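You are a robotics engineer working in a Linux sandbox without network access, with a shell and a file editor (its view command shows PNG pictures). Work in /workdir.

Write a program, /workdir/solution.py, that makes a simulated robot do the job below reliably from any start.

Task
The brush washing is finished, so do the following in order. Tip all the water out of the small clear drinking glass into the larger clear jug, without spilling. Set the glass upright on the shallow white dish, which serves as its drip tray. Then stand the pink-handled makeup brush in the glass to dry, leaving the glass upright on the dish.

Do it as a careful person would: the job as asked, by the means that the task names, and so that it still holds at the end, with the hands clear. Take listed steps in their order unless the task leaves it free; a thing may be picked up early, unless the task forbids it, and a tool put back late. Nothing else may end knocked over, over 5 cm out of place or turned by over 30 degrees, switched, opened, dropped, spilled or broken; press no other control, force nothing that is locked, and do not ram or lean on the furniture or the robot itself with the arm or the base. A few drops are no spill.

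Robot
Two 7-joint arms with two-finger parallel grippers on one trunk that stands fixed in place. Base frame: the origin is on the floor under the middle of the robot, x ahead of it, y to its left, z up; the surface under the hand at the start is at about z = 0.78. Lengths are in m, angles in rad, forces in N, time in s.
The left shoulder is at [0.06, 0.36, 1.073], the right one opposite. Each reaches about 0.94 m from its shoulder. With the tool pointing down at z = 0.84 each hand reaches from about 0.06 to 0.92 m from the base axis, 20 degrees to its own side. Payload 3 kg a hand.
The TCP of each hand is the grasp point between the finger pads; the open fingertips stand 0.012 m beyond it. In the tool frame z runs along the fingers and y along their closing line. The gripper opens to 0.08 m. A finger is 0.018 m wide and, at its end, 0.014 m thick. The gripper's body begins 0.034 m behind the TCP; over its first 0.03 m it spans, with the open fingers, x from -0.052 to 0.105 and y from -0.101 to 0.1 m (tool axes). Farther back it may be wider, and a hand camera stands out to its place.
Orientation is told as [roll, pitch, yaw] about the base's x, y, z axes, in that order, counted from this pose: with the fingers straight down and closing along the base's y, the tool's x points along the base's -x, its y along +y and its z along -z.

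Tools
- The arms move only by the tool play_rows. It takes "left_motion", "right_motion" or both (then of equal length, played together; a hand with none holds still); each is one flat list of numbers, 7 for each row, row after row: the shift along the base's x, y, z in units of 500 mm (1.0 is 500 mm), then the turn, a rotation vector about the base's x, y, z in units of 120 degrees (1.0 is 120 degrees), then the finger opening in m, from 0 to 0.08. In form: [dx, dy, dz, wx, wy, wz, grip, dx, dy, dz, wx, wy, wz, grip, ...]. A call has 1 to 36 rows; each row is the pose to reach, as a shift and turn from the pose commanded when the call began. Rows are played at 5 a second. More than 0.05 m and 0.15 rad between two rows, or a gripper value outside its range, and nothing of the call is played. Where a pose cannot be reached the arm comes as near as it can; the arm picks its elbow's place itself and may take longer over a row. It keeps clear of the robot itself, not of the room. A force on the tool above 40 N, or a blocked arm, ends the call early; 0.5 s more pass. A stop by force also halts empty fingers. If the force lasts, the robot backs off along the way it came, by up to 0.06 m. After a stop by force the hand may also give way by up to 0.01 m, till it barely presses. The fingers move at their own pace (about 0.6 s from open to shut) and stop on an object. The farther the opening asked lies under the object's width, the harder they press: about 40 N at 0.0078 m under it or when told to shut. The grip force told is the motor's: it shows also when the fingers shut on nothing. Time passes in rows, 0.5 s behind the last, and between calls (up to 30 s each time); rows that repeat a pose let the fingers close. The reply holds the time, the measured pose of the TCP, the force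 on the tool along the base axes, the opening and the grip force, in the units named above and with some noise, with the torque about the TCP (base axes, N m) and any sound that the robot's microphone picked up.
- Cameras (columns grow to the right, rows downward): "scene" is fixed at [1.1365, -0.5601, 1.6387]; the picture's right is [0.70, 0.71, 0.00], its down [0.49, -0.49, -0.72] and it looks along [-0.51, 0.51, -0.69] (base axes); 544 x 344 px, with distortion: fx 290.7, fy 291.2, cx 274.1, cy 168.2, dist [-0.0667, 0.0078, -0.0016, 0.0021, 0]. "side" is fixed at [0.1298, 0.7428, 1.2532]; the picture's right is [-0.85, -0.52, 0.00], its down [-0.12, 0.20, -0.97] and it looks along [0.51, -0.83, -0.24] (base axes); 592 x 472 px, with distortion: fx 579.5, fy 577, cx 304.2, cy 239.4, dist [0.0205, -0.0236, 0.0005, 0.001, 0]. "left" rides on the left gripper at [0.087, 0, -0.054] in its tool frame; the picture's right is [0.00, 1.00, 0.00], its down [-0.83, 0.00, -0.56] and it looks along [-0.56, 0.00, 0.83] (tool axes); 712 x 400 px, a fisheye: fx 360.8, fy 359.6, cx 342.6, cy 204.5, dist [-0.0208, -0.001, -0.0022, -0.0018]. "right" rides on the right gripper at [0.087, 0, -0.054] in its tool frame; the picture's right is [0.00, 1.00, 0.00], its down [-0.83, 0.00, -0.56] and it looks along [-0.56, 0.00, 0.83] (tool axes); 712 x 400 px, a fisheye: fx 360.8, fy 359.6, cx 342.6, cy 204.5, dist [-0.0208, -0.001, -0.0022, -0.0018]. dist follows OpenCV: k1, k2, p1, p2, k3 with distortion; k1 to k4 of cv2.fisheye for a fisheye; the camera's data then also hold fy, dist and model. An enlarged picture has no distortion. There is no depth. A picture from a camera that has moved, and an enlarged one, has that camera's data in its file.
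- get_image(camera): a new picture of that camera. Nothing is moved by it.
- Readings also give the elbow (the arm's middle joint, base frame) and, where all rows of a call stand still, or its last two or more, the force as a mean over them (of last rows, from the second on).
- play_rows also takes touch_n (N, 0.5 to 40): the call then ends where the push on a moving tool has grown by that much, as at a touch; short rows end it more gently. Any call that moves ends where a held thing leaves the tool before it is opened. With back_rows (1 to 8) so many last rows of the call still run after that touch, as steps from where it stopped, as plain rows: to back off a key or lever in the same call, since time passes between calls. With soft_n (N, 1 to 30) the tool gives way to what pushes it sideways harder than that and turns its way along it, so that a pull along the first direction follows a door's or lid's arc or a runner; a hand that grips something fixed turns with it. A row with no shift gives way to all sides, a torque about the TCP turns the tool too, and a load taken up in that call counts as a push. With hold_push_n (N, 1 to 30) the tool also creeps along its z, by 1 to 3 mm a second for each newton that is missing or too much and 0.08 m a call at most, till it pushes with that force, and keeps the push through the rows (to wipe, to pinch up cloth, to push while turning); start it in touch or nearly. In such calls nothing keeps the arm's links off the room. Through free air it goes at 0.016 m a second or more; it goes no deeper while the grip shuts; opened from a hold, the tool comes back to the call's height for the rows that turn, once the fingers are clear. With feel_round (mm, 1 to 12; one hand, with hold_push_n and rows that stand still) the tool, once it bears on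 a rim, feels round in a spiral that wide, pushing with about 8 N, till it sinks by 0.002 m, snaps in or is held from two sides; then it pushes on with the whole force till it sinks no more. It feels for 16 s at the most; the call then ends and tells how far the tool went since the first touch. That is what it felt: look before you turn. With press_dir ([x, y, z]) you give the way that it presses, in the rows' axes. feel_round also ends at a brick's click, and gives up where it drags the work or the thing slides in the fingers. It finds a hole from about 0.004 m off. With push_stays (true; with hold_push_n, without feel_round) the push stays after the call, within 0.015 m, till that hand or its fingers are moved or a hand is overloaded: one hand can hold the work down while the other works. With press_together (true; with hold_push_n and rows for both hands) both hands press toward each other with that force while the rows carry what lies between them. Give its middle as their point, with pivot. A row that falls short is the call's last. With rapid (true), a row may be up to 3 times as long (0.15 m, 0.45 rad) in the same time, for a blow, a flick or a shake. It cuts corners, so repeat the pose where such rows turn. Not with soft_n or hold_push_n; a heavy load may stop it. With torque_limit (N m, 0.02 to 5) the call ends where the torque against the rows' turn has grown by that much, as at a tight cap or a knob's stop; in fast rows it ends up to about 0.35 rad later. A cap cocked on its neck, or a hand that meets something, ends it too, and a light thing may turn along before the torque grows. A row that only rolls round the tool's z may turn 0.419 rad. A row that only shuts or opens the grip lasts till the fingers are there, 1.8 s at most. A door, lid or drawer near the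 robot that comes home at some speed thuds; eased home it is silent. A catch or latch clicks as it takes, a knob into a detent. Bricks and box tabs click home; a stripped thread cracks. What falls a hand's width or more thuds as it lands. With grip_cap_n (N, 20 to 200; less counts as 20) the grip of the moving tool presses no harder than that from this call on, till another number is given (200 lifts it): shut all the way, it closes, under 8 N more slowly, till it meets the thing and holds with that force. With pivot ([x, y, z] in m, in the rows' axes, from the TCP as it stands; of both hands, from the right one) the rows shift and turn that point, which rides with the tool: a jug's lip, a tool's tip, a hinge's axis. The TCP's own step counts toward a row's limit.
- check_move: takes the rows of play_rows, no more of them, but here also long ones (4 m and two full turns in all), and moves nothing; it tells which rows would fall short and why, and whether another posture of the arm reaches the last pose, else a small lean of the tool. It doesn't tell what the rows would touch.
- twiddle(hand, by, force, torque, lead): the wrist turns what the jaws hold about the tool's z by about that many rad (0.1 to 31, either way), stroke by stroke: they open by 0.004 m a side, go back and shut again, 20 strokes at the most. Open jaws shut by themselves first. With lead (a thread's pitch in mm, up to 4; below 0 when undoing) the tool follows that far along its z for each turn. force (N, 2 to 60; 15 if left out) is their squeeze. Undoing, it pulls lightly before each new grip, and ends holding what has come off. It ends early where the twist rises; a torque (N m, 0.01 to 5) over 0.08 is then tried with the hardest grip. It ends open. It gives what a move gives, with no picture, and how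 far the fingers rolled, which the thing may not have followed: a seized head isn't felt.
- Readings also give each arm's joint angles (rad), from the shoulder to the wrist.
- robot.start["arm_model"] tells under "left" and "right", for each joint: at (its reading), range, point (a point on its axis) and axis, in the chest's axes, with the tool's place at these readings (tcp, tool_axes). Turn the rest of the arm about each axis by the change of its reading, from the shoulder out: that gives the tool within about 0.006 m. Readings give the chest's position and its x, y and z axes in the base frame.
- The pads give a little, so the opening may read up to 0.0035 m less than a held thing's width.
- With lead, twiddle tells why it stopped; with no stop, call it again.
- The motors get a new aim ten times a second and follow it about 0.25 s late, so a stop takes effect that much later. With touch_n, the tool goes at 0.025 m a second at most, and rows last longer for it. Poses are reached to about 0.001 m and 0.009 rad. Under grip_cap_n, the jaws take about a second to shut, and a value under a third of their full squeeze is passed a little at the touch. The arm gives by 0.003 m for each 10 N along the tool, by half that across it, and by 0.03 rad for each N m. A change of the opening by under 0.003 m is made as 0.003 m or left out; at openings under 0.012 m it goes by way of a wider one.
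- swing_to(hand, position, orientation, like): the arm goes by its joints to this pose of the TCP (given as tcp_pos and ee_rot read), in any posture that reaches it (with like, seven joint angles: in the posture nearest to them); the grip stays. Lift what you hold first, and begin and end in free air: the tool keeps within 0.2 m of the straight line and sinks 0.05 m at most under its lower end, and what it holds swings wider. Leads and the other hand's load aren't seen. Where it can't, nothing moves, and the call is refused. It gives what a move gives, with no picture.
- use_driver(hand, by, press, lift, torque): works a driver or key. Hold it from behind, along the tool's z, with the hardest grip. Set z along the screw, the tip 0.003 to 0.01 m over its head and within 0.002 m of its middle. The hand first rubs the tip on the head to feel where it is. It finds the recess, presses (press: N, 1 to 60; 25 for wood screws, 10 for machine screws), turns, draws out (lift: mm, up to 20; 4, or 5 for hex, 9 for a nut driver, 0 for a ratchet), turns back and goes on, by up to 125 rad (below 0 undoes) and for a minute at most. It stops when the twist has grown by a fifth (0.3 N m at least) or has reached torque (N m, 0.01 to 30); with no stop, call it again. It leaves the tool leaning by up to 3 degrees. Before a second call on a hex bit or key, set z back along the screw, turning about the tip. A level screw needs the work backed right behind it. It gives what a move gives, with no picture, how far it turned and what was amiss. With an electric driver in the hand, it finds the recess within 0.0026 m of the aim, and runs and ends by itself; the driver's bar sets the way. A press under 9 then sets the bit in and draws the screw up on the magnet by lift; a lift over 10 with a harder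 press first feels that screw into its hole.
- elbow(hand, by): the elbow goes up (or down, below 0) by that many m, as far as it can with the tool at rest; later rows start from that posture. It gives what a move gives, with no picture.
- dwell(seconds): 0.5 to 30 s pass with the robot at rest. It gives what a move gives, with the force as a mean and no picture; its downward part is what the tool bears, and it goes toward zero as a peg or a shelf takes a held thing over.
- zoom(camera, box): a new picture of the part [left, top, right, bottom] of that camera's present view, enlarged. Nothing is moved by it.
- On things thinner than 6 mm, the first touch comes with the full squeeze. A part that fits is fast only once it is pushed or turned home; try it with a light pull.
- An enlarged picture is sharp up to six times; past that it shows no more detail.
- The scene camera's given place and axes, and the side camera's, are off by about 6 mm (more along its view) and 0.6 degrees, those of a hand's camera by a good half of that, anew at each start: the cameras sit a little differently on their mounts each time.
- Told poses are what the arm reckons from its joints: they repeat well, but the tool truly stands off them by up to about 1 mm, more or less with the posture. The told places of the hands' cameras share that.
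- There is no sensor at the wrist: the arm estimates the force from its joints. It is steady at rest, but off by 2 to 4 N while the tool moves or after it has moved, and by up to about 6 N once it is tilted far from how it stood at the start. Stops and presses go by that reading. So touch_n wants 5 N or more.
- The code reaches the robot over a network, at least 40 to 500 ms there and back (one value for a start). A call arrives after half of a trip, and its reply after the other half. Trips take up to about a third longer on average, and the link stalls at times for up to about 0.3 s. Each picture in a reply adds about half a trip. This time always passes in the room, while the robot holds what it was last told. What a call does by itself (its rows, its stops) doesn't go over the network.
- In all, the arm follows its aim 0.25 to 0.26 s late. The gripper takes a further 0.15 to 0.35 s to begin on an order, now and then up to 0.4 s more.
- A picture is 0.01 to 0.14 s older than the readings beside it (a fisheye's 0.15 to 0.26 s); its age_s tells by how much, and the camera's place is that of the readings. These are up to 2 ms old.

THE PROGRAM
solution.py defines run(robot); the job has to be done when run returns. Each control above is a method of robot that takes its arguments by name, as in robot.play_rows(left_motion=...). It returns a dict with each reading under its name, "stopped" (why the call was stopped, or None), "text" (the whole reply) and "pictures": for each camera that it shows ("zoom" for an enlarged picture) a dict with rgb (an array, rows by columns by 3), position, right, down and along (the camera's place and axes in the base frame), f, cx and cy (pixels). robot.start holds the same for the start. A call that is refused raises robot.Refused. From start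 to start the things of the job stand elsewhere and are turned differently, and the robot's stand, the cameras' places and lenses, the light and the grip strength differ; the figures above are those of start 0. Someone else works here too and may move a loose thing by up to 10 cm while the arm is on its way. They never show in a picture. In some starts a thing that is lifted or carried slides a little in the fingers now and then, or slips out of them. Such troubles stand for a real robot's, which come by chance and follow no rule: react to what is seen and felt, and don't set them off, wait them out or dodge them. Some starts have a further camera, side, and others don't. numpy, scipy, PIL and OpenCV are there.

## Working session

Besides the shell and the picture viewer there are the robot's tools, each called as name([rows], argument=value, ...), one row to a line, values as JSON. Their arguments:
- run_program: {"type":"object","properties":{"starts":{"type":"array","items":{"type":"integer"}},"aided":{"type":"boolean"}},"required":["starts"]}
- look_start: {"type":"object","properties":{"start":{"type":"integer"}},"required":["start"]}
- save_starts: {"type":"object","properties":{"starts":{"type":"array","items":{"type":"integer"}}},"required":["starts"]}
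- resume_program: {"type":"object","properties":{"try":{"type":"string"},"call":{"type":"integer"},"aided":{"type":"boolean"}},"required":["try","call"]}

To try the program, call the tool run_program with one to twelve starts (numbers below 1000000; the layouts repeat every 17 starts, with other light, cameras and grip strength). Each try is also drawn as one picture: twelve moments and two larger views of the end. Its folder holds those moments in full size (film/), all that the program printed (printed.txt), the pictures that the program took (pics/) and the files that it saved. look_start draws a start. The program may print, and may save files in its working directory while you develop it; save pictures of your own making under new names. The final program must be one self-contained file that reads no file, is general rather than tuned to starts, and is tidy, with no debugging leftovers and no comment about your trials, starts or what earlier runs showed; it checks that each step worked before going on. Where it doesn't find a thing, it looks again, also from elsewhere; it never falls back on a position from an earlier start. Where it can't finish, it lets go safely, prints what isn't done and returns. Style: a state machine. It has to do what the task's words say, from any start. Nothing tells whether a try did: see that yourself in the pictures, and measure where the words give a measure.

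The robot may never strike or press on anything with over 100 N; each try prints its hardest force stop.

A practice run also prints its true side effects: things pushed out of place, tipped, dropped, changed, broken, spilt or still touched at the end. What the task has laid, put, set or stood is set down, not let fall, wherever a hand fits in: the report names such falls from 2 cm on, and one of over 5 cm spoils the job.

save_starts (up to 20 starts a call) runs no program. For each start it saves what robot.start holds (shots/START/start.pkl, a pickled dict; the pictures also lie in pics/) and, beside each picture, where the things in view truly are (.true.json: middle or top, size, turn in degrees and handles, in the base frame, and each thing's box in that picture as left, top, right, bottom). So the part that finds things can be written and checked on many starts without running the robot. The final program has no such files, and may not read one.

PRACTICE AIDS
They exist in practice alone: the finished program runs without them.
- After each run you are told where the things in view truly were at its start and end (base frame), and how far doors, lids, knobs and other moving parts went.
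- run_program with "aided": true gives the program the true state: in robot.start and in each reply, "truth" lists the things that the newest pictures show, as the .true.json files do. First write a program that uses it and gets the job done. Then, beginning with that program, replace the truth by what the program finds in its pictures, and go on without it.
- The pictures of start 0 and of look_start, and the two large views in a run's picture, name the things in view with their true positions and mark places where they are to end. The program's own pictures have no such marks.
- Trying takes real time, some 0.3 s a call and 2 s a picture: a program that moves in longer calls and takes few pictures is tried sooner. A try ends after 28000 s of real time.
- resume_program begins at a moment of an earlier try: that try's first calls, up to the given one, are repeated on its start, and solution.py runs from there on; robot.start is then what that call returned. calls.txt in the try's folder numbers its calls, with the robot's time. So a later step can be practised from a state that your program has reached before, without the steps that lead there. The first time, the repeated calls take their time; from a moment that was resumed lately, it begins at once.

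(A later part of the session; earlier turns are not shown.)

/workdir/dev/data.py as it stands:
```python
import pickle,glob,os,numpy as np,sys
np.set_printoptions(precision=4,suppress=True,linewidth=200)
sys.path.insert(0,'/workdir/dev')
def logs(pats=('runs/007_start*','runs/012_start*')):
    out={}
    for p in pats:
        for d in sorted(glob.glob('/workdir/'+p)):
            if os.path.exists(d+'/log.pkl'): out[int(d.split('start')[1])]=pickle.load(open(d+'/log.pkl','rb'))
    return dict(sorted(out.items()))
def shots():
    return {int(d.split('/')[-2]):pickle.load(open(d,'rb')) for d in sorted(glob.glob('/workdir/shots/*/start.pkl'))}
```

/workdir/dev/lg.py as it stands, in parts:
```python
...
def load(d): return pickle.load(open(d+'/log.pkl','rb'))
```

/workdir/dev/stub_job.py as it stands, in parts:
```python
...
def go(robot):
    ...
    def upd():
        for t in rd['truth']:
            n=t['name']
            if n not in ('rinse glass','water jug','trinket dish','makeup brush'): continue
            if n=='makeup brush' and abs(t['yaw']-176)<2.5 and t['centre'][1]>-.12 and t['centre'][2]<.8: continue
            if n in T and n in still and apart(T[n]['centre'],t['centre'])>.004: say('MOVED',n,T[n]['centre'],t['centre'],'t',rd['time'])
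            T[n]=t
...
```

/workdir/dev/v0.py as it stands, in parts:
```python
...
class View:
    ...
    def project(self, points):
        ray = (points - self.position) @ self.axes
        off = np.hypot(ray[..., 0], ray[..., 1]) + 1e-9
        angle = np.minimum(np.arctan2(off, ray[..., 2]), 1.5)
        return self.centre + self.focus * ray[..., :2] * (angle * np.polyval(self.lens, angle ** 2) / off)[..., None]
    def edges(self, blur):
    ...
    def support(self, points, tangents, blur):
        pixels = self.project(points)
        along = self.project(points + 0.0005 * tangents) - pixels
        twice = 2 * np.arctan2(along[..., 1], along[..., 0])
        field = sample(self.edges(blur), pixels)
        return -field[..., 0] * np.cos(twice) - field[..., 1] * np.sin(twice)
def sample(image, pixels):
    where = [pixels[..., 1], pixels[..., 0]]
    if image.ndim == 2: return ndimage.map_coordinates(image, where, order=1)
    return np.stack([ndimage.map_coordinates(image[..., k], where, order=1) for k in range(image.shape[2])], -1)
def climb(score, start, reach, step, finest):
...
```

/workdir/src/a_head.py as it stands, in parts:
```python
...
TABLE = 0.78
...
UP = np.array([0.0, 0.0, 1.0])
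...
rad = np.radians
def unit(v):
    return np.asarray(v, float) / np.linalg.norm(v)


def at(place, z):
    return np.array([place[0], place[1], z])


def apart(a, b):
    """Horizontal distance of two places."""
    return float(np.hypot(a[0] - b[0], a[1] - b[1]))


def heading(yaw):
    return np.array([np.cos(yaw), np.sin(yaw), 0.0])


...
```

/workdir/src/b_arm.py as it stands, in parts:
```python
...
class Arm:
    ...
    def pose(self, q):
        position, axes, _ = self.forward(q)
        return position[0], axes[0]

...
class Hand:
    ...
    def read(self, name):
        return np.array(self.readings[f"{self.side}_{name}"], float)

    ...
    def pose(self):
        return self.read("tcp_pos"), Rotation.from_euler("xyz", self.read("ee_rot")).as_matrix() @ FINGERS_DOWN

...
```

View /tmp/a.png

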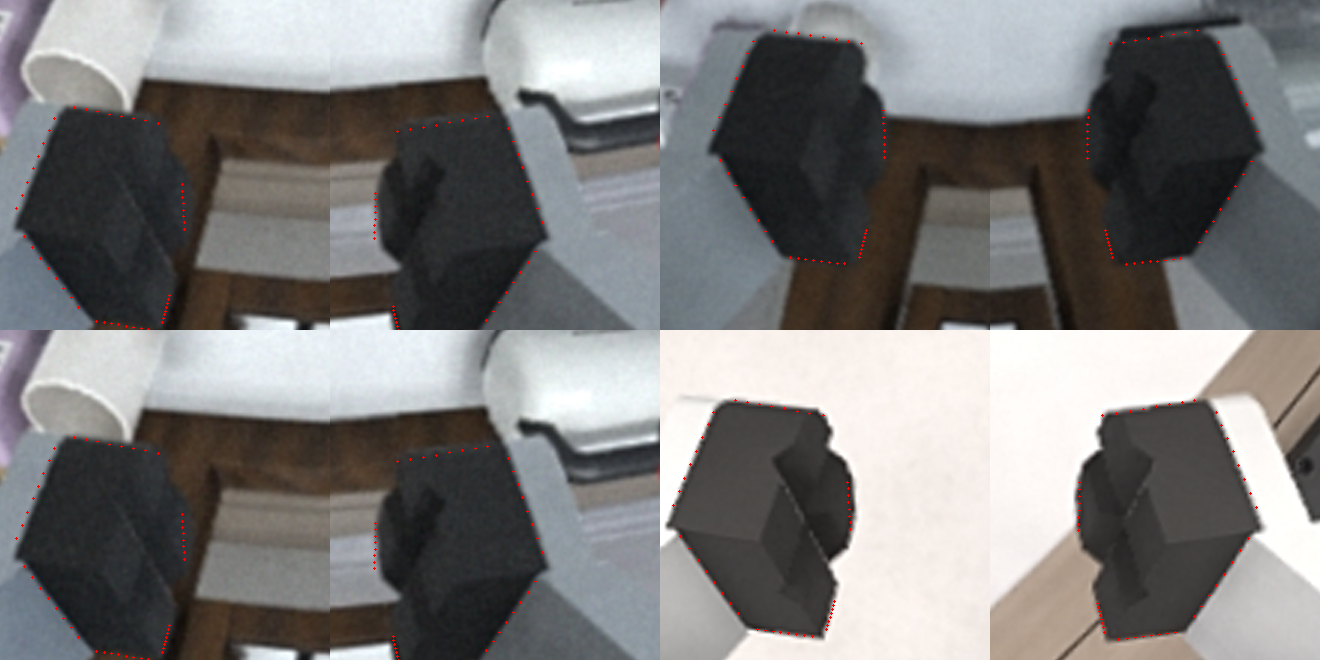

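```bash
cd /workdir; cat >> dev/v0.py <<'E'
PAD_EDGES = np.array([[[9.5, 37.5, 8.9], [9.5, 47.0, 9.7]], [[9.5, 48.7, 8.0], [9.5, 48.9, -3.0]], [[7.0, 48.7, -4.5], [-7.0, 48.7, -4.3]], [[-9.5, 47.5, -4.5], [-9.5, 41.5, -4.3]], [[-9.5, 40.2, -3.3], [-9.5, 40.2, -0.0]], [[-2.5, 37.3, 4.5], [2.0, 36.8, 7.0]]])/1000
def mount_error(view, pose):
    along = PAD_EDGES[:, 1] - PAD_EDGES[:, 0]
    points = (PAD_EDGES[:, 0] + np.linspace(0, 1, 8)[:, None, None] * along).reshape(-1, 3)
    along = np.tile(along, (8, 1))
    points = pose[0] + np.r_[points, points * [1, -1, 1]] @ pose[1].T
    along = np.r_[along, along * [-1, 1, -1]] @ pose[1].T
    outward = (view.project(points + 0.01 * along) - view.project(points))[:, ::-1] * [1, -1]
    outward /= np.linalg.norm(outward, axis=1, keepdims=True)
    shift = np.zeros(3)
    for blur, reach in ((3, 0.012), (1.5, 0)):
        light = cv2.GaussianBlur(np.sqrt(view.rgb.mean(2)), (0, 0), blur)
        def contrast(shifts):
            pixels = view.project(points - (shifts @ pose[1].T)[:, None])
            return np.arctan((sample(light, pixels + blur * outward) - sample(light, pixels - blur * outward)) / 3).mean(1)
        shift, value = climb(contrast, shift, reach, 0.0015, 1e-4)
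    return shift, value
def calibrated(Ls):
    out={}
    for s,L in Ls.items():
        sh={}
        for side,names in (('left',('surveyL','g_hover')),('right',('surveyR','d_watch'))):
            sh[side]=np.mean([mount_error(View(p),r['pose'])[0] for n,c,p,r in L if n in names],0)
        out[s]=sh
    return out
def truth(r,n):
    t=r['T'][n]; c=at(t['centre'],TABLE)
    if n=='water jug': c=c-.0135*heading(rad(t['yaw']))
    if n=='rinse glass': c[2]=t['centre'][2]-.0477
    return c
def views(Ls,C,names):
    for s,L in Ls.items():
        for n,c,p,r in L:
            if n in names: yield s,n,View(p,r['pose'][1]@C[s][c]),r
E
cat > /tmp/p.py <<'E'
exec(open('/workdir/dev/v0.py').read())
Ls=logs(); C=calibrated(Ls); pickle.dump(C,open('/tmp/C.pkl','wb'))
a=np.linspace(0,2*np.pi,48,endpoint=False); E=np.c_[np.cos(a),np.sin(a),0*a]; T=np.c_[-np.sin(a),np.cos(a),0*a]
ims=[]
for obj,names in (('rinse glass',['g_hover']),('rinse glass',['g_pre']),('rinse glass',['d_back']),('rinse glass',['s_watch','d_upR']),('water jug',['surveyL','surveyR','g_hover']),('water jug',['j_look','j_near']),('trinket dish',['d_watch','surveyR']),('trinket dish',['d_hover'])):
    rs=np.arange(.02,.07,.0005); zs=np.arange(.16,-.01,-.0005); acc=0; k=0
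    for s,n,v,r in views(Ls,C,names):
        c=truth(r,obj)
        P=c+rs[None,:,None,None]*E+zs[::2,None,None,None]*UP
        acc=acc+v.support(P,T,.6).mean(-1); k+=1
    acc/=k
    mx=(ndimage.maximum_filter(acc,5)==acc)&(acc>.2)
    print(obj,names,[(round(rs[j]*1000,1),round(zs[::2][i]*1000),round(float(acc[i,j]),2)) for i,j in zip(*np.nonzero(mx))].__repr__().replace('np.float64',''))
    im=cv2.applyColorMap(np.clip(acc*300,0,255).astype(np.uint8),cv2.COLORMAP_INFERNO); im=cv2.resize(im,None,fx=2,fy=4,interpolation=cv2.INTER_NEAREST); cv2.putText(im,obj[-5:]+names[0],(2,14),0,.5,(255,255,255),1); ims.append(im)
cv2.imwrite('/tmp/a.png',np.hstack(ims))
E
time python3 /tmp/p.py
```

```text
rinse glass ['g_hover'] [((36.5), 99, 0.55), ((38.0), 56, 0.27), ((26.5), 43, 0.62), ((32.5), 24, 0.7)]
rinse glass ['g_pre'] [((23.5), 99, 0.28), ((27.0), 98, 0.3), ((39.0), 94, 0.57), ((48.0), 89, 0.26), ((32.0), 23, 0.74), ((37.0), 17, 0.5), ((28.5), 16, 0.5), ((40.0), 15, 0.41), ((25.5), 13, 0.37), ((33.5), 11, 0.57), ((36.0), 7, 0.53), ((31.0), 6, 0.58), ((35.0), 2, 0.51)]
rinse glass ['d_back'] [((22.0), 114, 0.21), ((26.0), 99, 0.32), ((30.5), 97, 0.32), ((38.5), 94, 0.54), ((45.0), 91, 0.24), ((50.0), 89, 0.21), ((53.5), 88, 0.21), ((42.5), 27, 0.21), ((46.0), 24, 0.21), ((53.5), 17, 0.54), ((57.5), 13, 0.39), ((30.0), 7, 0.53), ((33.5), 4, 0.5), ((28.5), 3, 0.56), ((32.5), -2, 0.5), ((45.0), -8, 0.32), ((53.5), -8, 0.28), ((47.0), -9, 0.31)]
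rinse glass ['s_watch', 'd_upR'] [((38.5), 92, 0.54), ((45.5), 24, 0.25), ((54.0), 15, 0.5), ((33.0), 3, 0.51), ((62.0), 3, 0.48), ((30.5), -1, 0.49), ((40.5), -7, 0.44), ((56.5), -9, 0.42)]
water jug ['surveyL', 'surveyR', 'g_hover'] [((58.5), 145, 0.36), ((50.0), 38, 0.64), ((42.0), 24, 0.49), ((51.5), 9, 0.63)]
water jug ['j_look', 'j_near'] [((58.5), 147, 0.29), ((50.0), 40, 0.51), ((53.5), 26, 0.38), ((46.5), 21, 0.49), ((50.0), 10, 0.52)]
trinket dish ['d_watch', 'surveyR'] [((53.5), 23, 0.59), ((62.0), 11, 0.52), ((30.0), 9, 0.39), ((46.0), -9, 0.38)]
trinket dish ['d_hover'] [((52.5), 29, 0.41), ((63.5), 22, 0.21), ((31.0), 12, 0.24), ((59.5), 7, 0.26), ((62.5), 1, 0.27)]
real	1m20.616s
user	1m15.438s
sys	0m4.071s
```

View /tmp/a.png

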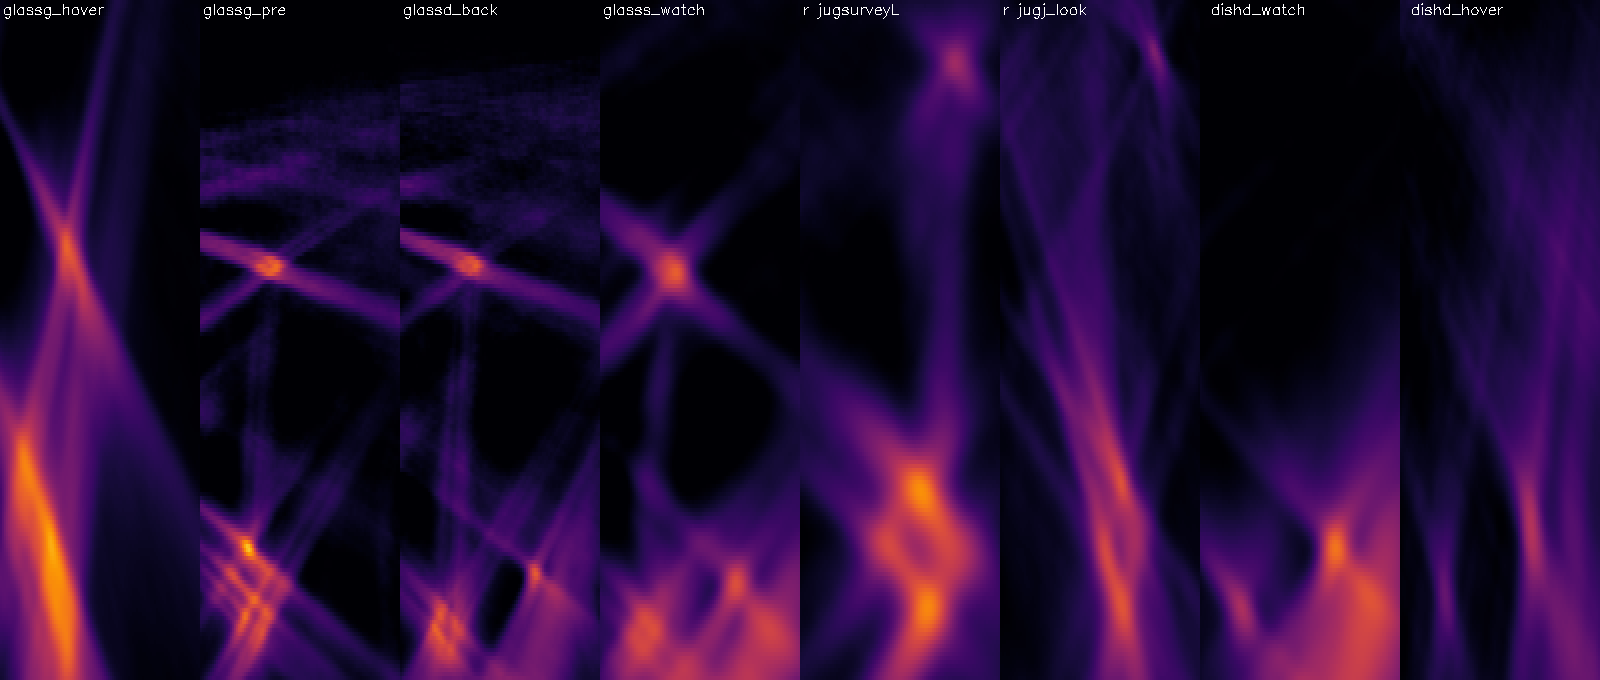

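```bash
cd /workdir; cat >> dev/v0.py <<'E'
def sample(image, pixels):
    flat = pixels.reshape(-1, pixels.shape[-2], 2).astype(np.float32)
    return cv2.remap(image, flat, None, cv2.INTER_LINEAR).reshape(pixels.shape[:-1] + image.shape[2:])
def ring(radius, height, count):
    a = np.linspace(0, 2 * np.pi, count, endpoint=False)
    return np.c_[radius * np.cos(a), radius * np.sin(a), np.full(count, height)], np.c_[-np.sin(a), np.cos(a), 0 * a]
class Shape:
    def __init__(s, rings, wall=None): s.rings=rings; s.wall=wall
    def parts(s, view, feet, blur, n=32):
        out=[]
        for r,z,w in s.rings:
            P,T=ring(r,z,n); out.append(view.support(feet[:,None]+P,T,blur).mean(1))
        if s.wall:
            r0,r1,h=s.wall
            eye=view.position-feet
            d=np.hypot(eye[:,0],eye[:,1]); c=(r0+(r1-r0)*eye[:,2]/h)/d
            az=np.arctan2(eye[:,1],eye[:,0])[:,None]+np.arccos(np.minimum(c,1))[:,None]*[-1,1]
            e=np.stack([np.cos(az),np.sin(az),0*az],-1)
            T=(r1-r0)*e+h*UP; P=feet[:,None,None]+r0*e[:,:,None]+np.linspace(.2,.9,n//4)[:,None]*T[:,:,None]
            out.append(view.support(P.reshape(len(feet),-1,3),np.repeat(T/h,n//4,1),blur).mean(1)*(c<.9))
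        return np.array(out)
    def score(s,view,feet,blur,n=32):
        w=np.array([r[2] for r in s.rings]+([.7] if s.wall else []))
        return w@s.parts(view,feet,blur,n)/w.sum()
GLASS=Shape([(.0385,.094,1.5),(.032,.023,.7),(.033,.004,.7)],(.034,.039,.095))
JUG=Shape([(.0585,.145,1),(.050,.038,1),(.0515,.007,1)],(.052,.060,.145))
DISH=Shape([(.0535,.023,2),(.030,.009,.7)])
def tint(view,feet,radius,z):
    t=(view.log[...,1]+view.log[...,2])/2-view.log[...,0]; t=cv2.GaussianBlur(np.dstack([t,view.log.mean(2)]),(0,0),1.5)
    a=np.r_[ring(radius*.7,z,12)[0],ring(radius*.3,z,4)[0]]; b=ring(radius*1.7,0,16)[0]
    i=sample(t,view.project(feet[:,None]+a)); o=sample(t,view.project(feet[:,None]+b))
    return np.median(i,1)-np.median(o,1)
def peaks(view,shape,z=TABLE,k=6,step=.005):
    g=np.arange(-.35,.351,step); X,Y=np.meshgrid(g+view.position[0]+.2,g+view.position[1],indexing='ij')
    feet=np.c_[X.ravel(),Y.ravel(),np.full(X.size,z)]
    S=shape.score(view,feet,2,16).reshape(X.shape)
    idx=np.flatnonzero(ndimage.maximum_filter(S,9)==S); idx=idx[np.argsort(-S.ravel()[idx])][:k]
    out=[]
    for i in idx:
        x,v=climb(lambda xy:shape.score(view,np.c_[xy,np.full(len(xy),z)],1),feet[i,:2],.004,.002,2e-4); out.append((v,at(x,z),S.ravel()[i]))
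    return sorted(out,key=lambda o:-o[0])
E
cat > /tmp/p.py <<'E'
exec(open('/workdir/dev/v0.py').read())
import time
Ls=logs(); C=pickle.load(open('/tmp/C.pkl','rb'))
for obj,sh,names,rz in (('rinse glass',GLASS,['surveyL'],(.031,.015)),('water jug',JUG,['surveyL'],(.05,.025)),('trinket dish',DISH,['surveyR'],(.05,.015))):
    print(obj)
    for s,n,v,r in views(Ls,C,names):
        t0=time.time(); c=truth(r,obj); pk=peaks(v,sh)
        tr=[p for p in pk if apart(p[1],c)<.015][:1]; fa=[p for p in pk if apart(p[1],c)>=.015][:1]
        print(s,*[f"{p[0]:.2f}/{p[2]:.2f} d={(p[1]-c)[:2].round(4)} tint {tint(v,p[1][None],*rz)[0].round(2)} |" for p in tr+fa], '' if tr else 'MISS')
print(time.time()-t0)
E
time python3 /tmp/p.py
```

```text
rinse glass
1 0.53/0.42 d=[-0.0042  0.0002] tint [ 0.05 -0.26] | 0.34/0.31 d=[-0.0559 -0.3776] tint [ 0.05 -0.26] | 
2 0.53/0.44 d=[-0.0002 -0.0009] tint [ 0.04 -0.12] | 0.35/0.32 d=[ 0.0653 -0.2589] tint [ 0.05 -0.26] | 
3 0.49/0.41 d=[-0.0027 -0.0028] tint [ 0.03 -0.2 ] | 0.37/0.31 d=[-0.0457 -0.178 ] tint [ 0.03 -0.3 ] | 
4 0.62/0.51 d=[-0.002  -0.0003] tint [ 0.06 -0.29] | 0.47/0.40 d=[-0.1605 -0.3498] tint [ 0.03 -0.16] | 
5 0.57/0.49 d=[0.0003 0.001 ] tint [ 0.05 -0.29] | 0.43/0.39 d=[-0.1374 -0.2692] tint [ 0.04 -0.3 ] | 
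6 0.41/0.33 d=[-0.004  -0.0051] tint [ 0.04 -0.23] | 0.28/0.24 d=[0.2305 0.0867] tint [ 0.17 -0.19] | 
7 0.49/0.39 d=[-0.003   0.0017] tint [ 0.04 -0.11] | 0.31/0.27 d=[-0.1243  0.2167] tint [0.   0.02] | 
8 0.44/0.34 d=[-0.0021  0.0014] tint [ 0.05 -0.13] | 0.36/0.31 d=[ 0.2526 -0.1703] tint [-0.   -0.01] | 
9 0.55/0.47 d=[-0.0017 -0.0001] tint [ 0.07 -0.19] | 0.46/0.44 d=[ 0.2991 -0.1553] tint [-0.15 -0.05] | 
9 0.54/0.46 d=[-0.0012 -0.0002] tint [ 0.05 -0.29] | 0.37/0.30 d=[-0.164  -0.3137] tint [ 0.02 -0.22] | 
10 0.47/0.41 d=[-0.0024 -0.0016] tint [ 0.04 -0.25] | 0.35/0.32 d=[-0.0699 -0.1561] tint [ 0.04 -0.28] | 
11 0.51/0.47 d=[-0.0012 -0.0029] tint [ 0.06 -0.29] | 0.40/0.36 d=[-0.1262 -0.1674] tint [ 0.06 -0.17] | 
12 0.44/0.39 d=[-0.0006  0.0002] tint [-0.   -0.18] | 0.35/0.28 d=[-0.1801  0.261 ] tint [ 0.01 -0.01] | 
13 0.53/0.46 d=[-0.0005  0.0014] tint [ 0.05 -0.31] | 0.39/0.36 d=[-0.163  -0.1524] tint [ 0.04 -0.29] | 
14 0.49/0.41 d=[-0.0017 -0.0002] tint [ 0.08 -0.27] | 0.33/0.27 d=[-0.2842  0.2353] tint [-0.    0.04] | 
15 0.59/0.47 d=[ 0.0003 -0.0005] tint [ 0.04 -0.17] | 0.39/0.33 d=[-0.0832 -0.1815] tint [ 0.02 -0.19] | 
16 0.52/0.43 d=[0.0032 0.0013] tint [ 0.02 -0.27] | 0.33/0.27 d=[-0.2716  0.104 ] tint [0.   0.01] | 
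18 0.60/0.49 d=[-0.0011 -0.001 ] tint [ 0.05 -0.3 ] | 0.36/0.31 d=[-0.0506 -0.3772] tint [ 0.05 -0.29] | 
19 0.59/0.50 d=[0.     0.0012] tint [ 0.04 -0.12] | 0.43/0.40 d=[ 0.0733 -0.2495] tint [ 0.06 -0.25] | 
20 0.49/0.41 d=[ 0.     -0.0021] tint [ 0.06 -0.19] | 0.36/0.32 d=[-0.03   -0.1828] tint [ 0.06 -0.25] | 
23 0.48/0.41 d=[-0.002  -0.0021] tint [ 0.03 -0.21] | 0.34/0.28 d=[-0.2195  0.2964] tint [0.   0.03] | 
24 0.50/0.40 d=[-0.0007  0.0001] tint [ 0.03 -0.09] | 0.34/0.30 d=[ 0.3381 -0.2054] tint [-0.   -0.02] | 
water jug
1 0.63/0.52 d=[-0.0038  0.0006] tint [ 0.06 -0.27] | 0.27/0.21 d=[0.2749 0.3221] tint [ 0.06 -0.15] | 
2 0.65/0.51 d=[-0.0008 -0.0021] tint [ 0.05 -0.24] | 0.24/0.22 d=[-0.1018 -0.1613] tint [0.   0.09] | 
3 0.66/0.50 d=[-0.0001 -0.0041] tint [ 0.05 -0.24] | 0.31/0.28 d=[-0.0556 -0.1893] tint [-0.04 -0.05] | 
4 0.74/0.62 d=[-0.0015  0.    ] tint [ 0.05 -0.1 ] | 0.31/0.29 d=[0.3588 0.3253] tint [ 0.15 -0.15] | 
5 0.72/0.57 d=[ 0.0037 -0.0013] tint [ 0.05 -0.26] | 0.33/0.31 d=[-0.086  -0.1158] tint [0.   0.24] | 
6 0.57/0.44 d=[-0.0042 -0.0058] tint [ 0.05 -0.31] | 0.22/0.17 d=[0.2308 0.5395] tint [-0.02 -1.16] | 
7 0.62/0.48 d=[-0.005   0.0023] tint [ 0.06 -0.27] | 0.22/0.18 d=[0.229  0.5195] tint [-0.02 -1.18] | 
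8 0.61/0.51 d=[-0.0029 -0.0008] tint [ 0.08 -0.2 ] | 0.24/0.22 d=[0.3454 0.3157] tint [ 0.08 -0.14] | 
9 0.46/0.36 d=[ 0.0021 -0.0003] tint [ 0.09 -0.04] | 0.35/0.31 d=[0.3728 0.076 ] tint [ 0.01 -1.5 ] | 
9 0.67/0.51 d=[ 0.0013 -0.0009] tint [ 0.04 -0.07] | 0.24/0.22 d=[-0.1855  0.0531] tint [ 0.07 -0.17] | 
10 0.62/0.50 d=[-0.0022 -0.0011] tint [ 0.05 -0.26] | 0.28/0.25 d=[-0.0367 -0.1933] tint [-0.03 -0.04] | 
11 0.69/0.54 d=[ 0.0013 -0.003 ] tint [ 0.07 -0.23] | 0.26/0.24 d=[0.288 0.351] tint [ 0.18 -0.13] | 
12 0.64/0.50 d=[-0.0003 -0.0005] tint [ 0.02 -0.28] | 0.23/0.24 d=[ 0.0177 -0.188 ] tint [-0.03 -0.02] | 
13 0.70/0.58 d=[0.0003 0.0014] tint [ 0.06 -0.28] | 0.28/0.27 d=[ 0.0246 -0.1821] tint [-0.03 -0.02] | 
14 0.63/0.52 d=[ 0.0022 -0.001 ] tint [ 0.08 -0.28] | 0.25/0.22 d=[ 0.156  -0.0685] tint [-0.02 -1.4 ] | 
15 0.70/0.57 d=[-0.0008 -0.0016] tint [ 0.04 -0.14] | 0.35/0.31 d=[ 0.0084 -0.1781] tint [-0.04 -0.03] | 
16 0.63/0.51 d=[ 0.0014 -0.0004] tint [ 0.04 -0.27] | 0.20/0.16 d=[-0.2393  0.5638] tint [ 0.   -0.04] | 
18 0.68/0.55 d=[-0.001  -0.0028] tint [ 0.06 -0.29] | 0.26/0.22 d=[0.2795 0.3187] tint [ 0.04 -0.14] | 
19 0.71/0.58 d=[-0.0003  0.0005] tint [ 0.06 -0.24] | 0.27/0.25 d=[0.2887 0.2755] tint [ 0.1  -0.16] | 
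20 0.66/0.53 d=[-0.0006 -0.0039] tint [ 0.08 -0.24] | 0.30/0.27 d=[-0.0581 -0.1874] tint [-0.03 -0.05] | 
23 0.60/0.48 d=[-0.0004 -0.0036] tint [ 0.05 -0.32] | 0.25/0.20 d=[0.2113 0.5249] tint [-0.01 -1.22] | 
24 0.64/0.50 d=[-0.0025 -0.0005] tint [ 0.04 -0.25] | 0.25/0.22 d=[0.2765 0.316 ] tint [ 0.05 -0.16] | 
trinket dish
1 0.48/0.37 d=[-0.0004 -0.001 ] tint [-0.03 -0.04] | 0.50/0.40 d=[0.0861 0.213 ] tint [ 0.06 -0.29] | 
2 0.48/0.37 d=[-0.0008 -0.0016] tint [-0.04 -0.06] | 0.53/0.42 d=[0.077  0.2759] tint [ 0.05 -0.3 ] | 
3 0.68/0.53 d=[-0.0017  0.0025] tint [-0.04 -0.08] | 0.58/0.51 d=[0.0548 0.2085] tint [ 0.05 -0.31] | 
4 0.54/0.40 d=[-0.0018  0.0005] tint [-0.03 -0.04] | 0.53/0.47 d=[-0.02    0.2992] tint [ 0.07 -0.28] | 
5 0.52/0.38 d=[-0.0022  0.0011] tint [-0.03 -0.07] | 0.46/0.37 d=[0.0505 0.2361] tint [ 0.06 -0.31] | 
6 0.63/0.44 d=[-0.0027  0.0001] tint [-0.04 -0.03] | 0.56/0.48 d=[0.0838 0.1968] tint [ 0.05 -0.29] | 
7 0.63/0.48 d=[0.0017 0.0023] tint [-0.03 -0.04] | 0.59/0.51 d=[0.0084 0.2555] tint [ 0.06 -0.28] | 
8 0.47/0.32 d=[-0.005  -0.0031] tint [-0.02 -0.02] | 0.46/0.42 d=[-0.1303  0.2326] tint [ 0.08 -0.23] | 
9 0.31/0.29 d=[0.0116 0.0018] tint [-0.03 -0.04] | 0.45/0.40 d=[0.0231 0.3793] tint [ 0.05 -0.05] | 
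9 0.54/0.44 d=[ 0.0016 -0.    ] tint [-0.03 -0.07] | 0.44/0.37 d=[0.0203 0.379 ] tint [ 0.06 -0.3 ] | 
10 0.44/0.34 d=[0.0202 0.1864] tint [ 0.06 -0.31] | MISS
11 0.55/0.42 d=[0.0009 0.0013] tint [-0.02 -0.05] | 0.57/0.48 d=[0.0539 0.2528] tint [ 0.08 -0.27] | 
12 0.62/0.46 d=[ 0.0015 -0.0025] tint [-0.04 -0.03] | 0.57/0.49 d=[-0.018   0.2193] tint [ 0.06 -0.33] | 
13 0.65/0.47 d=[ 0.0031 -0.0007] tint [-0.02 -0.04] | 0.51/0.48 d=[-0.0456  0.1906] tint [ 0.07 -0.33] | 
14 0.63/0.50 d=[-0.0025 -0.0002] tint [-0.01 -0.04] | 0.52/0.46 d=[0.1307 0.1785] tint [ 0.09 -0.33] | 
15 0.64/0.49 d=[-0.0009 -0.0003] tint [-0.03 -0.06] | 0.30/0.26 d=[ 0.3724 -0.1106] tint [-0.   -0.18] | 
16 0.45/0.35 d=[-0.0023 -0.0001] tint [-0.03 -0.02] | 0.53/0.43 d=[0.0787 0.2211] tint [ 0.02 -0.27] | 
18 0.61/0.42 d=[-0.0018 -0.0011] tint [-0.03 -0.06] | 0.56/0.46 d=[0.0867 0.2144] tint [ 0.06 -0.31] | 
19 0.57/0.43 d=[0.0013 0.001 ] tint [-0.07 -0.05] | 0.59/0.50 d=[0.08   0.2793] tint [ 0.01 -0.29] | 
20 0.55/0.41 d=[-0.0009 -0.0049] tint [-0.03 -0.07] | 0.50/0.44 d=[0.0566 0.1969] tint [ 0.08 -0.31] | 
23 0.56/0.44 d=[-0.0005  0.0016] tint [-0.04 -0.03] | 0.54/0.46 d=[0.0872 0.1986] tint [ 0.06 -0.32] | 
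24 0.58/0.45 d=[-0.0004  0.001 ] tint [-0.04 -0.03] | 0.58/0.49 d=[0.0061 0.2542] tint [ 0.04 -0.26] | 
0.31903791427612305
real	0m24.152s
user	0m22.426s
sys	0m1.903s
```

```bash
cd /workdir; cat > /tmp/p.py <<'E'
exec(open('/workdir/dev/v0.py').read())
Ls=logs(); C=pickle.load(open('/tmp/C.pkl','rb'))
rows=[]
for names in (['surveyR'],['d_watch'],['d_hover']):
  ims=[];eds=[]
  for s,n,v,r in views({k:Ls[k] for k in (1,2,8,9,10,16,12,6)},C,names):
    c=truth(r,'trinket dish'); q=v.project(c+.02*UP).astype(int); w=60 if n=='surveyR' else 85
    pad=lambda im:cv2.copyMakeBorder(im,99,99,99,99,0)[q[1]+99-w:q[1]+99+w,q[0]+99-w:q[0]+99+w]
    ims.append(cv2.resize(pad(v.rgb.astype(np.uint8)),(180,180),interpolation=cv2.INTER_CUBIC))
    e=np.linalg.norm(v.edges(.6),axis=2); eds.append(cv2.resize(pad(np.dstack([e*255]*3).astype(np.uint8)),(180,180)))
  rows+=[np.hstack(ims[-8:]),np.hstack(eds[-8:])]
cv2.imwrite('/tmp/a.png',np.vstack(rows)[...,::-1])
E
time python3 /tmp/p.py
```

```text
real	0m2.544s
user	0m2.245s
sys	0m0.382s
```

View /tmp/a.png

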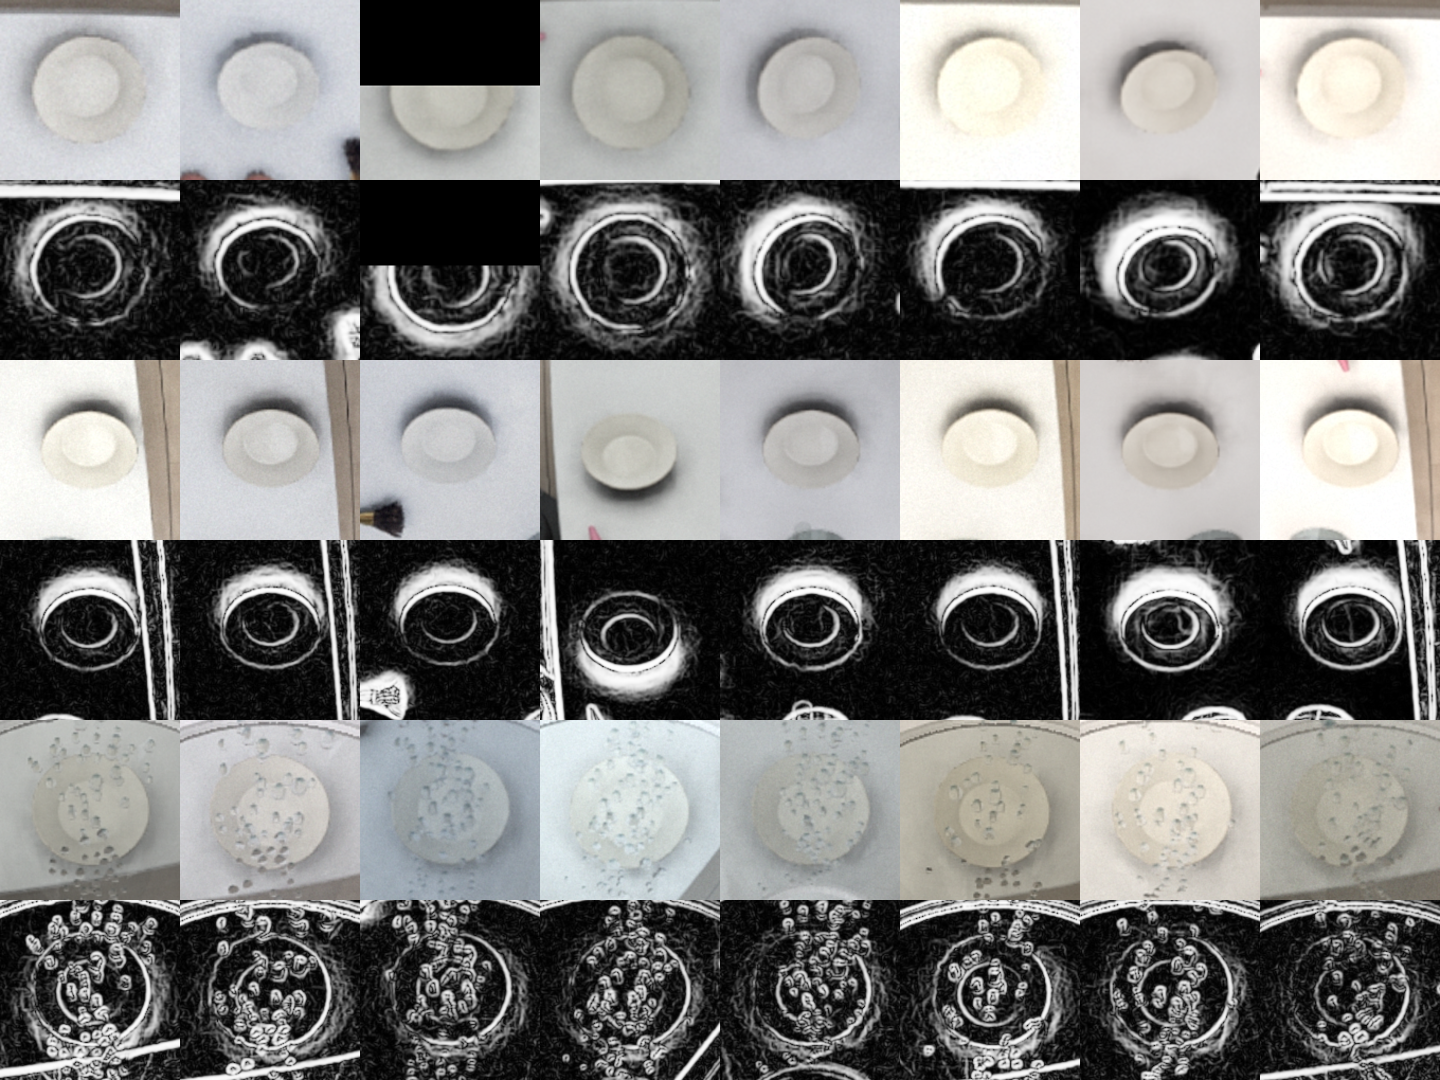

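```bash
cd /workdir; cat > dev/ev.py <<'E'
exec(open('/workdir/dev/v0.py').read())
Ls=logs(); C=pickle.load(open('/tmp/C.pkl','rb'))
PAR=dict(s=.8,wide=3,hp=1.,loc=1.,lb=2.5,k=6,fl=1e-5,cs=1.5,cw=1.,fine=.8)
def edges(self,blur):
    P=PAR
    if 'raw' not in self.fields:
        chans=[(self.log.mean(2),P['s'],1),(self.log[...,0]-self.log[...,2],P['cs'],P['cw'])]
        sq=0; power=0
        lit=(self.rgb.max(2)>20)&(self.rgb.max(2)<250)
        for im,s,w in chans:
            b=cv2.GaussianBlur(im,(0,0),s)-P['hp']*cv2.GaussianBlur(im,(0,0),P['wide']*s)
            g=(cv2.Sobel(b,cv2.CV_32F,1,0)+1j*cv2.Sobel(b,cv2.CV_32F,0,1))/8
            n=np.percentile(np.abs(g[lit])**2,25)+P['fl']/P['k']/s**2*.64
            sq=sq+w*g*g/n; power=power+w*np.abs(g)**2/n
        f=sq/(power+P['loc']*cv2.GaussianBlur(power.astype(np.float32),(0,0),P['lb'])+P['k'])*(1+P['loc']*.6)
        self.fields['raw']=np.dstack([f.real,f.imag]).astype(np.float32)
    if blur not in self.fields: self.fields[blur]=cv2.GaussianBlur(self.fields['raw'],(0,0),blur)
    return self.fields[blur]
View.edges=edges
def near(view,shape,c,reach=.12,k=5):
    step=max(.002,np.linalg.norm(view.position-c)/110); z=c[2]
    g=np.arange(-reach,reach,step); X,Y=np.meshgrid(g+c[0]+.0011,g+c[1]+.0007,indexing='ij')
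    feet=np.c_[X.ravel(),Y.ravel(),np.full(X.size,z)]
    S=shape.score(view,feet,2,16).reshape(X.shape)
    idx=np.flatnonzero(ndimage.maximum_filter(S,5)==S); idx=idx[np.argsort(-S.ravel()[idx])][:k]
    out=[]
    for i in idx:
        x,v=climb(lambda xy:shape.score(view,np.c_[xy,np.full(len(xy),z)],PAR['fine'],48),feet[i,:2],step,step/2,1e-4); out.append((v,at(x,z)))
    return sorted(out,key=lambda o:-o[0])
EMPTY=Shape([(.0385,.094,1.5),(.031,.005,.7)],(.034,.039,.095))
CASES=[('rinse glass','GLASS','surveyL'),('rinse glass','GLASS','g_hover'),('rinse glass','GLASS','g_pre'),('water jug','JUG','surveyL'),('water jug','JUG','j_look'),('water jug','JUG','j_near'),('trinket dish','DISH','surveyR'),('trinket dish','DISH','d_watch'),('trinket dish','DISH','d_hover'),('trinket dish','DISH','d_nearR'),('rinse glass','EMPTY','d_back'),('rinse glass','EMPTY','d_upR'),('rinse glass','EMPTY','s_watch'),('rinse glass','EMPTY','s_nearL')]
VS={}
def evaluate(cases=CASES,show=True):
    tot=[]
    for obj,sh,name in cases:
        if name not in VS: VS[name]=list({s:(s,n,v,r) for s,n,v,r in views(Ls,C,[name])}.values())
        E=[];T=[];F=[];bad=[]
        for s,n,v,r in VS[name]:
            v.fields={}
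            c=truth(r,obj); pk=near(v,globals()[sh],c)
            j=truth(r,'water jug')
            if obj!='water jug': pk=[p for p in pk if apart(p[1],j)>.08]
            tr=[p for p in pk if apart(p[1],c)<.012][:1]; fa=[p for p in pk if apart(p[1],c)>=.012][:1]
            T.append(tr[0][0] if tr else 0); F.append(fa[0][0] if fa else 0)
            if T[-1]<F[-1]+.03: bad.append(s)
            if tr:
                d=tr[0][1]-c; h=unit((c-v.position)*[1,1,0]); E.append([d@h*1e3,d@np.cross(UP,h)*1e3])
        E,T,F=map(np.array,(E,T,F)); tot.append([np.sqrt((E**2).sum(1).mean()),np.mean(T/(F+.05)),np.min(T/(F+.05))])
        if show: print(f"{obj[-5:]:6}{name:9} bias {E.mean(0).round(1)} sd {E.std(0).round(1)} max {np.abs(E).max(0).round(1)} true {T.min():.2f}/{T.mean():.2f} false {F.mean():.2f}/{F.max():.2f} bad {bad}")
    return np.mean(tot,0)
E
cat > /tmp/p.py <<'E'
exec(open('/workdir/dev/ev.py').read())
print(evaluate())
base=dict(PAR)
for ch in eval(sys.argv[1]):
    PAR.update(base); PAR.update(ch); print(ch,evaluate(show=False),flush=True)
E
export OMP_NUM_THREADS=1; (python3 /tmp/p.py "[dict(hp=0,loc=0),dict(hp=0),dict(loc=0),dict(loc=3),dict(k=3),dict(k=15),dict(cw=0)]" > /tmp/o1 & python3 /tmp/p.py "[dict(s=.6),dict(s=1.1),dict(wide=2),dict(wide=5),dict(fl=2e-6),dict(fine=1.3),dict(cs=2.2)]" > /tmp/o2; wait); cat /tmp/o1; tail -7 /tmp/o2
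```

```text
Still running in the background as job /tmp/bash_jobs.1000/45cce9caaffe (pid 2643).
```

```bash
cat /tmp/bash_jobs.1000/45cce9caaffe/rc 2>/dev/null; cat /tmp/o1; tail -7 /tmp/o2; pgrep -af p.py
```

```text
0
{'s': 0.6} [2.8372 1.9631 1.4456]
{'s': 1.1} [2.7701 2.1044 1.5567]
{'wide': 2} [2.7496 1.9356 1.4043]
{'wide': 5} [2.7095 2.1471 1.604 ]
{'fl': 2e-06} [2.7423 2.0547 1.5217]
{'fine': 1.3} [2.6603 1.9805 1.4568]
{'cs': 2.2} [2.8412 2.0629 1.5434]
```

```bash
cat /tmp/o1 | head -30; echo ---; head -16 /tmp/o2; echo ---; cat /tmp/bash_jobs.1000/45cce9caaffe/stderr | tail -5; cat /tmp/bash_jobs.1000/45cce9caaffe/stdout | head -30
```

```text
---
glass surveyL   bias [-1.8 -0.6] sd [2.1 1.9] max [5.4 5.2] true 0.39/0.48 false 0.18/0.26 bad []
glass g_hover   bias [0.3 0.8] sd [1. 1.] max [2.3 3.1] true 0.46/0.56 false 0.16/0.21 bad []
glass g_pre     bias [ 0.4 -0.1] sd [1.6 0.9] max [3.6 2.6] true 0.37/0.46 false 0.18/0.21 bad []
r jug surveyL   bias [-0.  -1.9] sd [2.1 2. ] max [5.5 7.5] true 0.42/0.50 false 0.19/0.26 bad []
r jug j_look    bias [1.6 0.7] sd [1.  1.5] max [3.4 3.4] true 0.31/0.37 false 0.15/0.19 bad []
r jug j_near    bias [0.8 0.3] sd [1.  1.4] max [2.5 3.4] true 0.28/0.33 false 0.18/0.21 bad []
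 dish surveyR   bias [-1.4 -0. ] sd [1.9 1.7] max [5.4 3.6] true 0.61/0.69 false 0.16/0.26 bad []
 dish d_watch   bias [-0.5 -0.9] sd [1.8 1.3] max [5.7 3.7] true 0.56/0.70 false 0.16/0.22 bad []
 dish d_hover   bias [1.  1.4] sd [1.6 1.1] max [4.  3.6] true 0.37/0.47 false 0.20/0.24 bad []
 dish d_nearR   bias [-1.  -1.3] sd [1.8 1.6] max [4.5 3.4] true 0.29/0.41 false 0.25/0.40 bad [8]
glass d_back    bias [ 3.3 -0.3] sd [1.5 0.9] max [5.8 2.4] true 0.34/0.48 false 0.20/0.24 bad []
glass d_upR     bias [-0.5 -0.4] sd [1.9 1.3] max [3.8 3.4] true 0.44/0.53 false 0.32/0.41 bad []
glass s_watch   bias [-1.7 -0.6] sd [2.7 1.4] max [6.6 4. ] true 0.36/0.45 false 0.31/0.33 bad []
glass s_nearL   bias [ 0.3 -1.2] sd [2.2 1.4] max [4.5 3.5] true 0.43/0.50 false 0.29/0.31 bad []
[2.7297 2.0446 1.516 ]
{'s': 0.6} [2.8372 1.9631 1.4456]
---
{'s': 0.6} [2.8372 1.9631 1.4456]
{'s': 1.1} [2.7701 2.1044 1.5567]
{'wide': 2} [2.7496 1.9356 1.4043]
{'wide': 5} [2.7095 2.1471 1.604 ]
{'fl': 2e-06} [2.7423 2.0547 1.5217]
{'fine': 1.3} [2.6603 1.9805 1.4568]
{'cs': 2.2} [2.8412 2.0629 1.5434]
```

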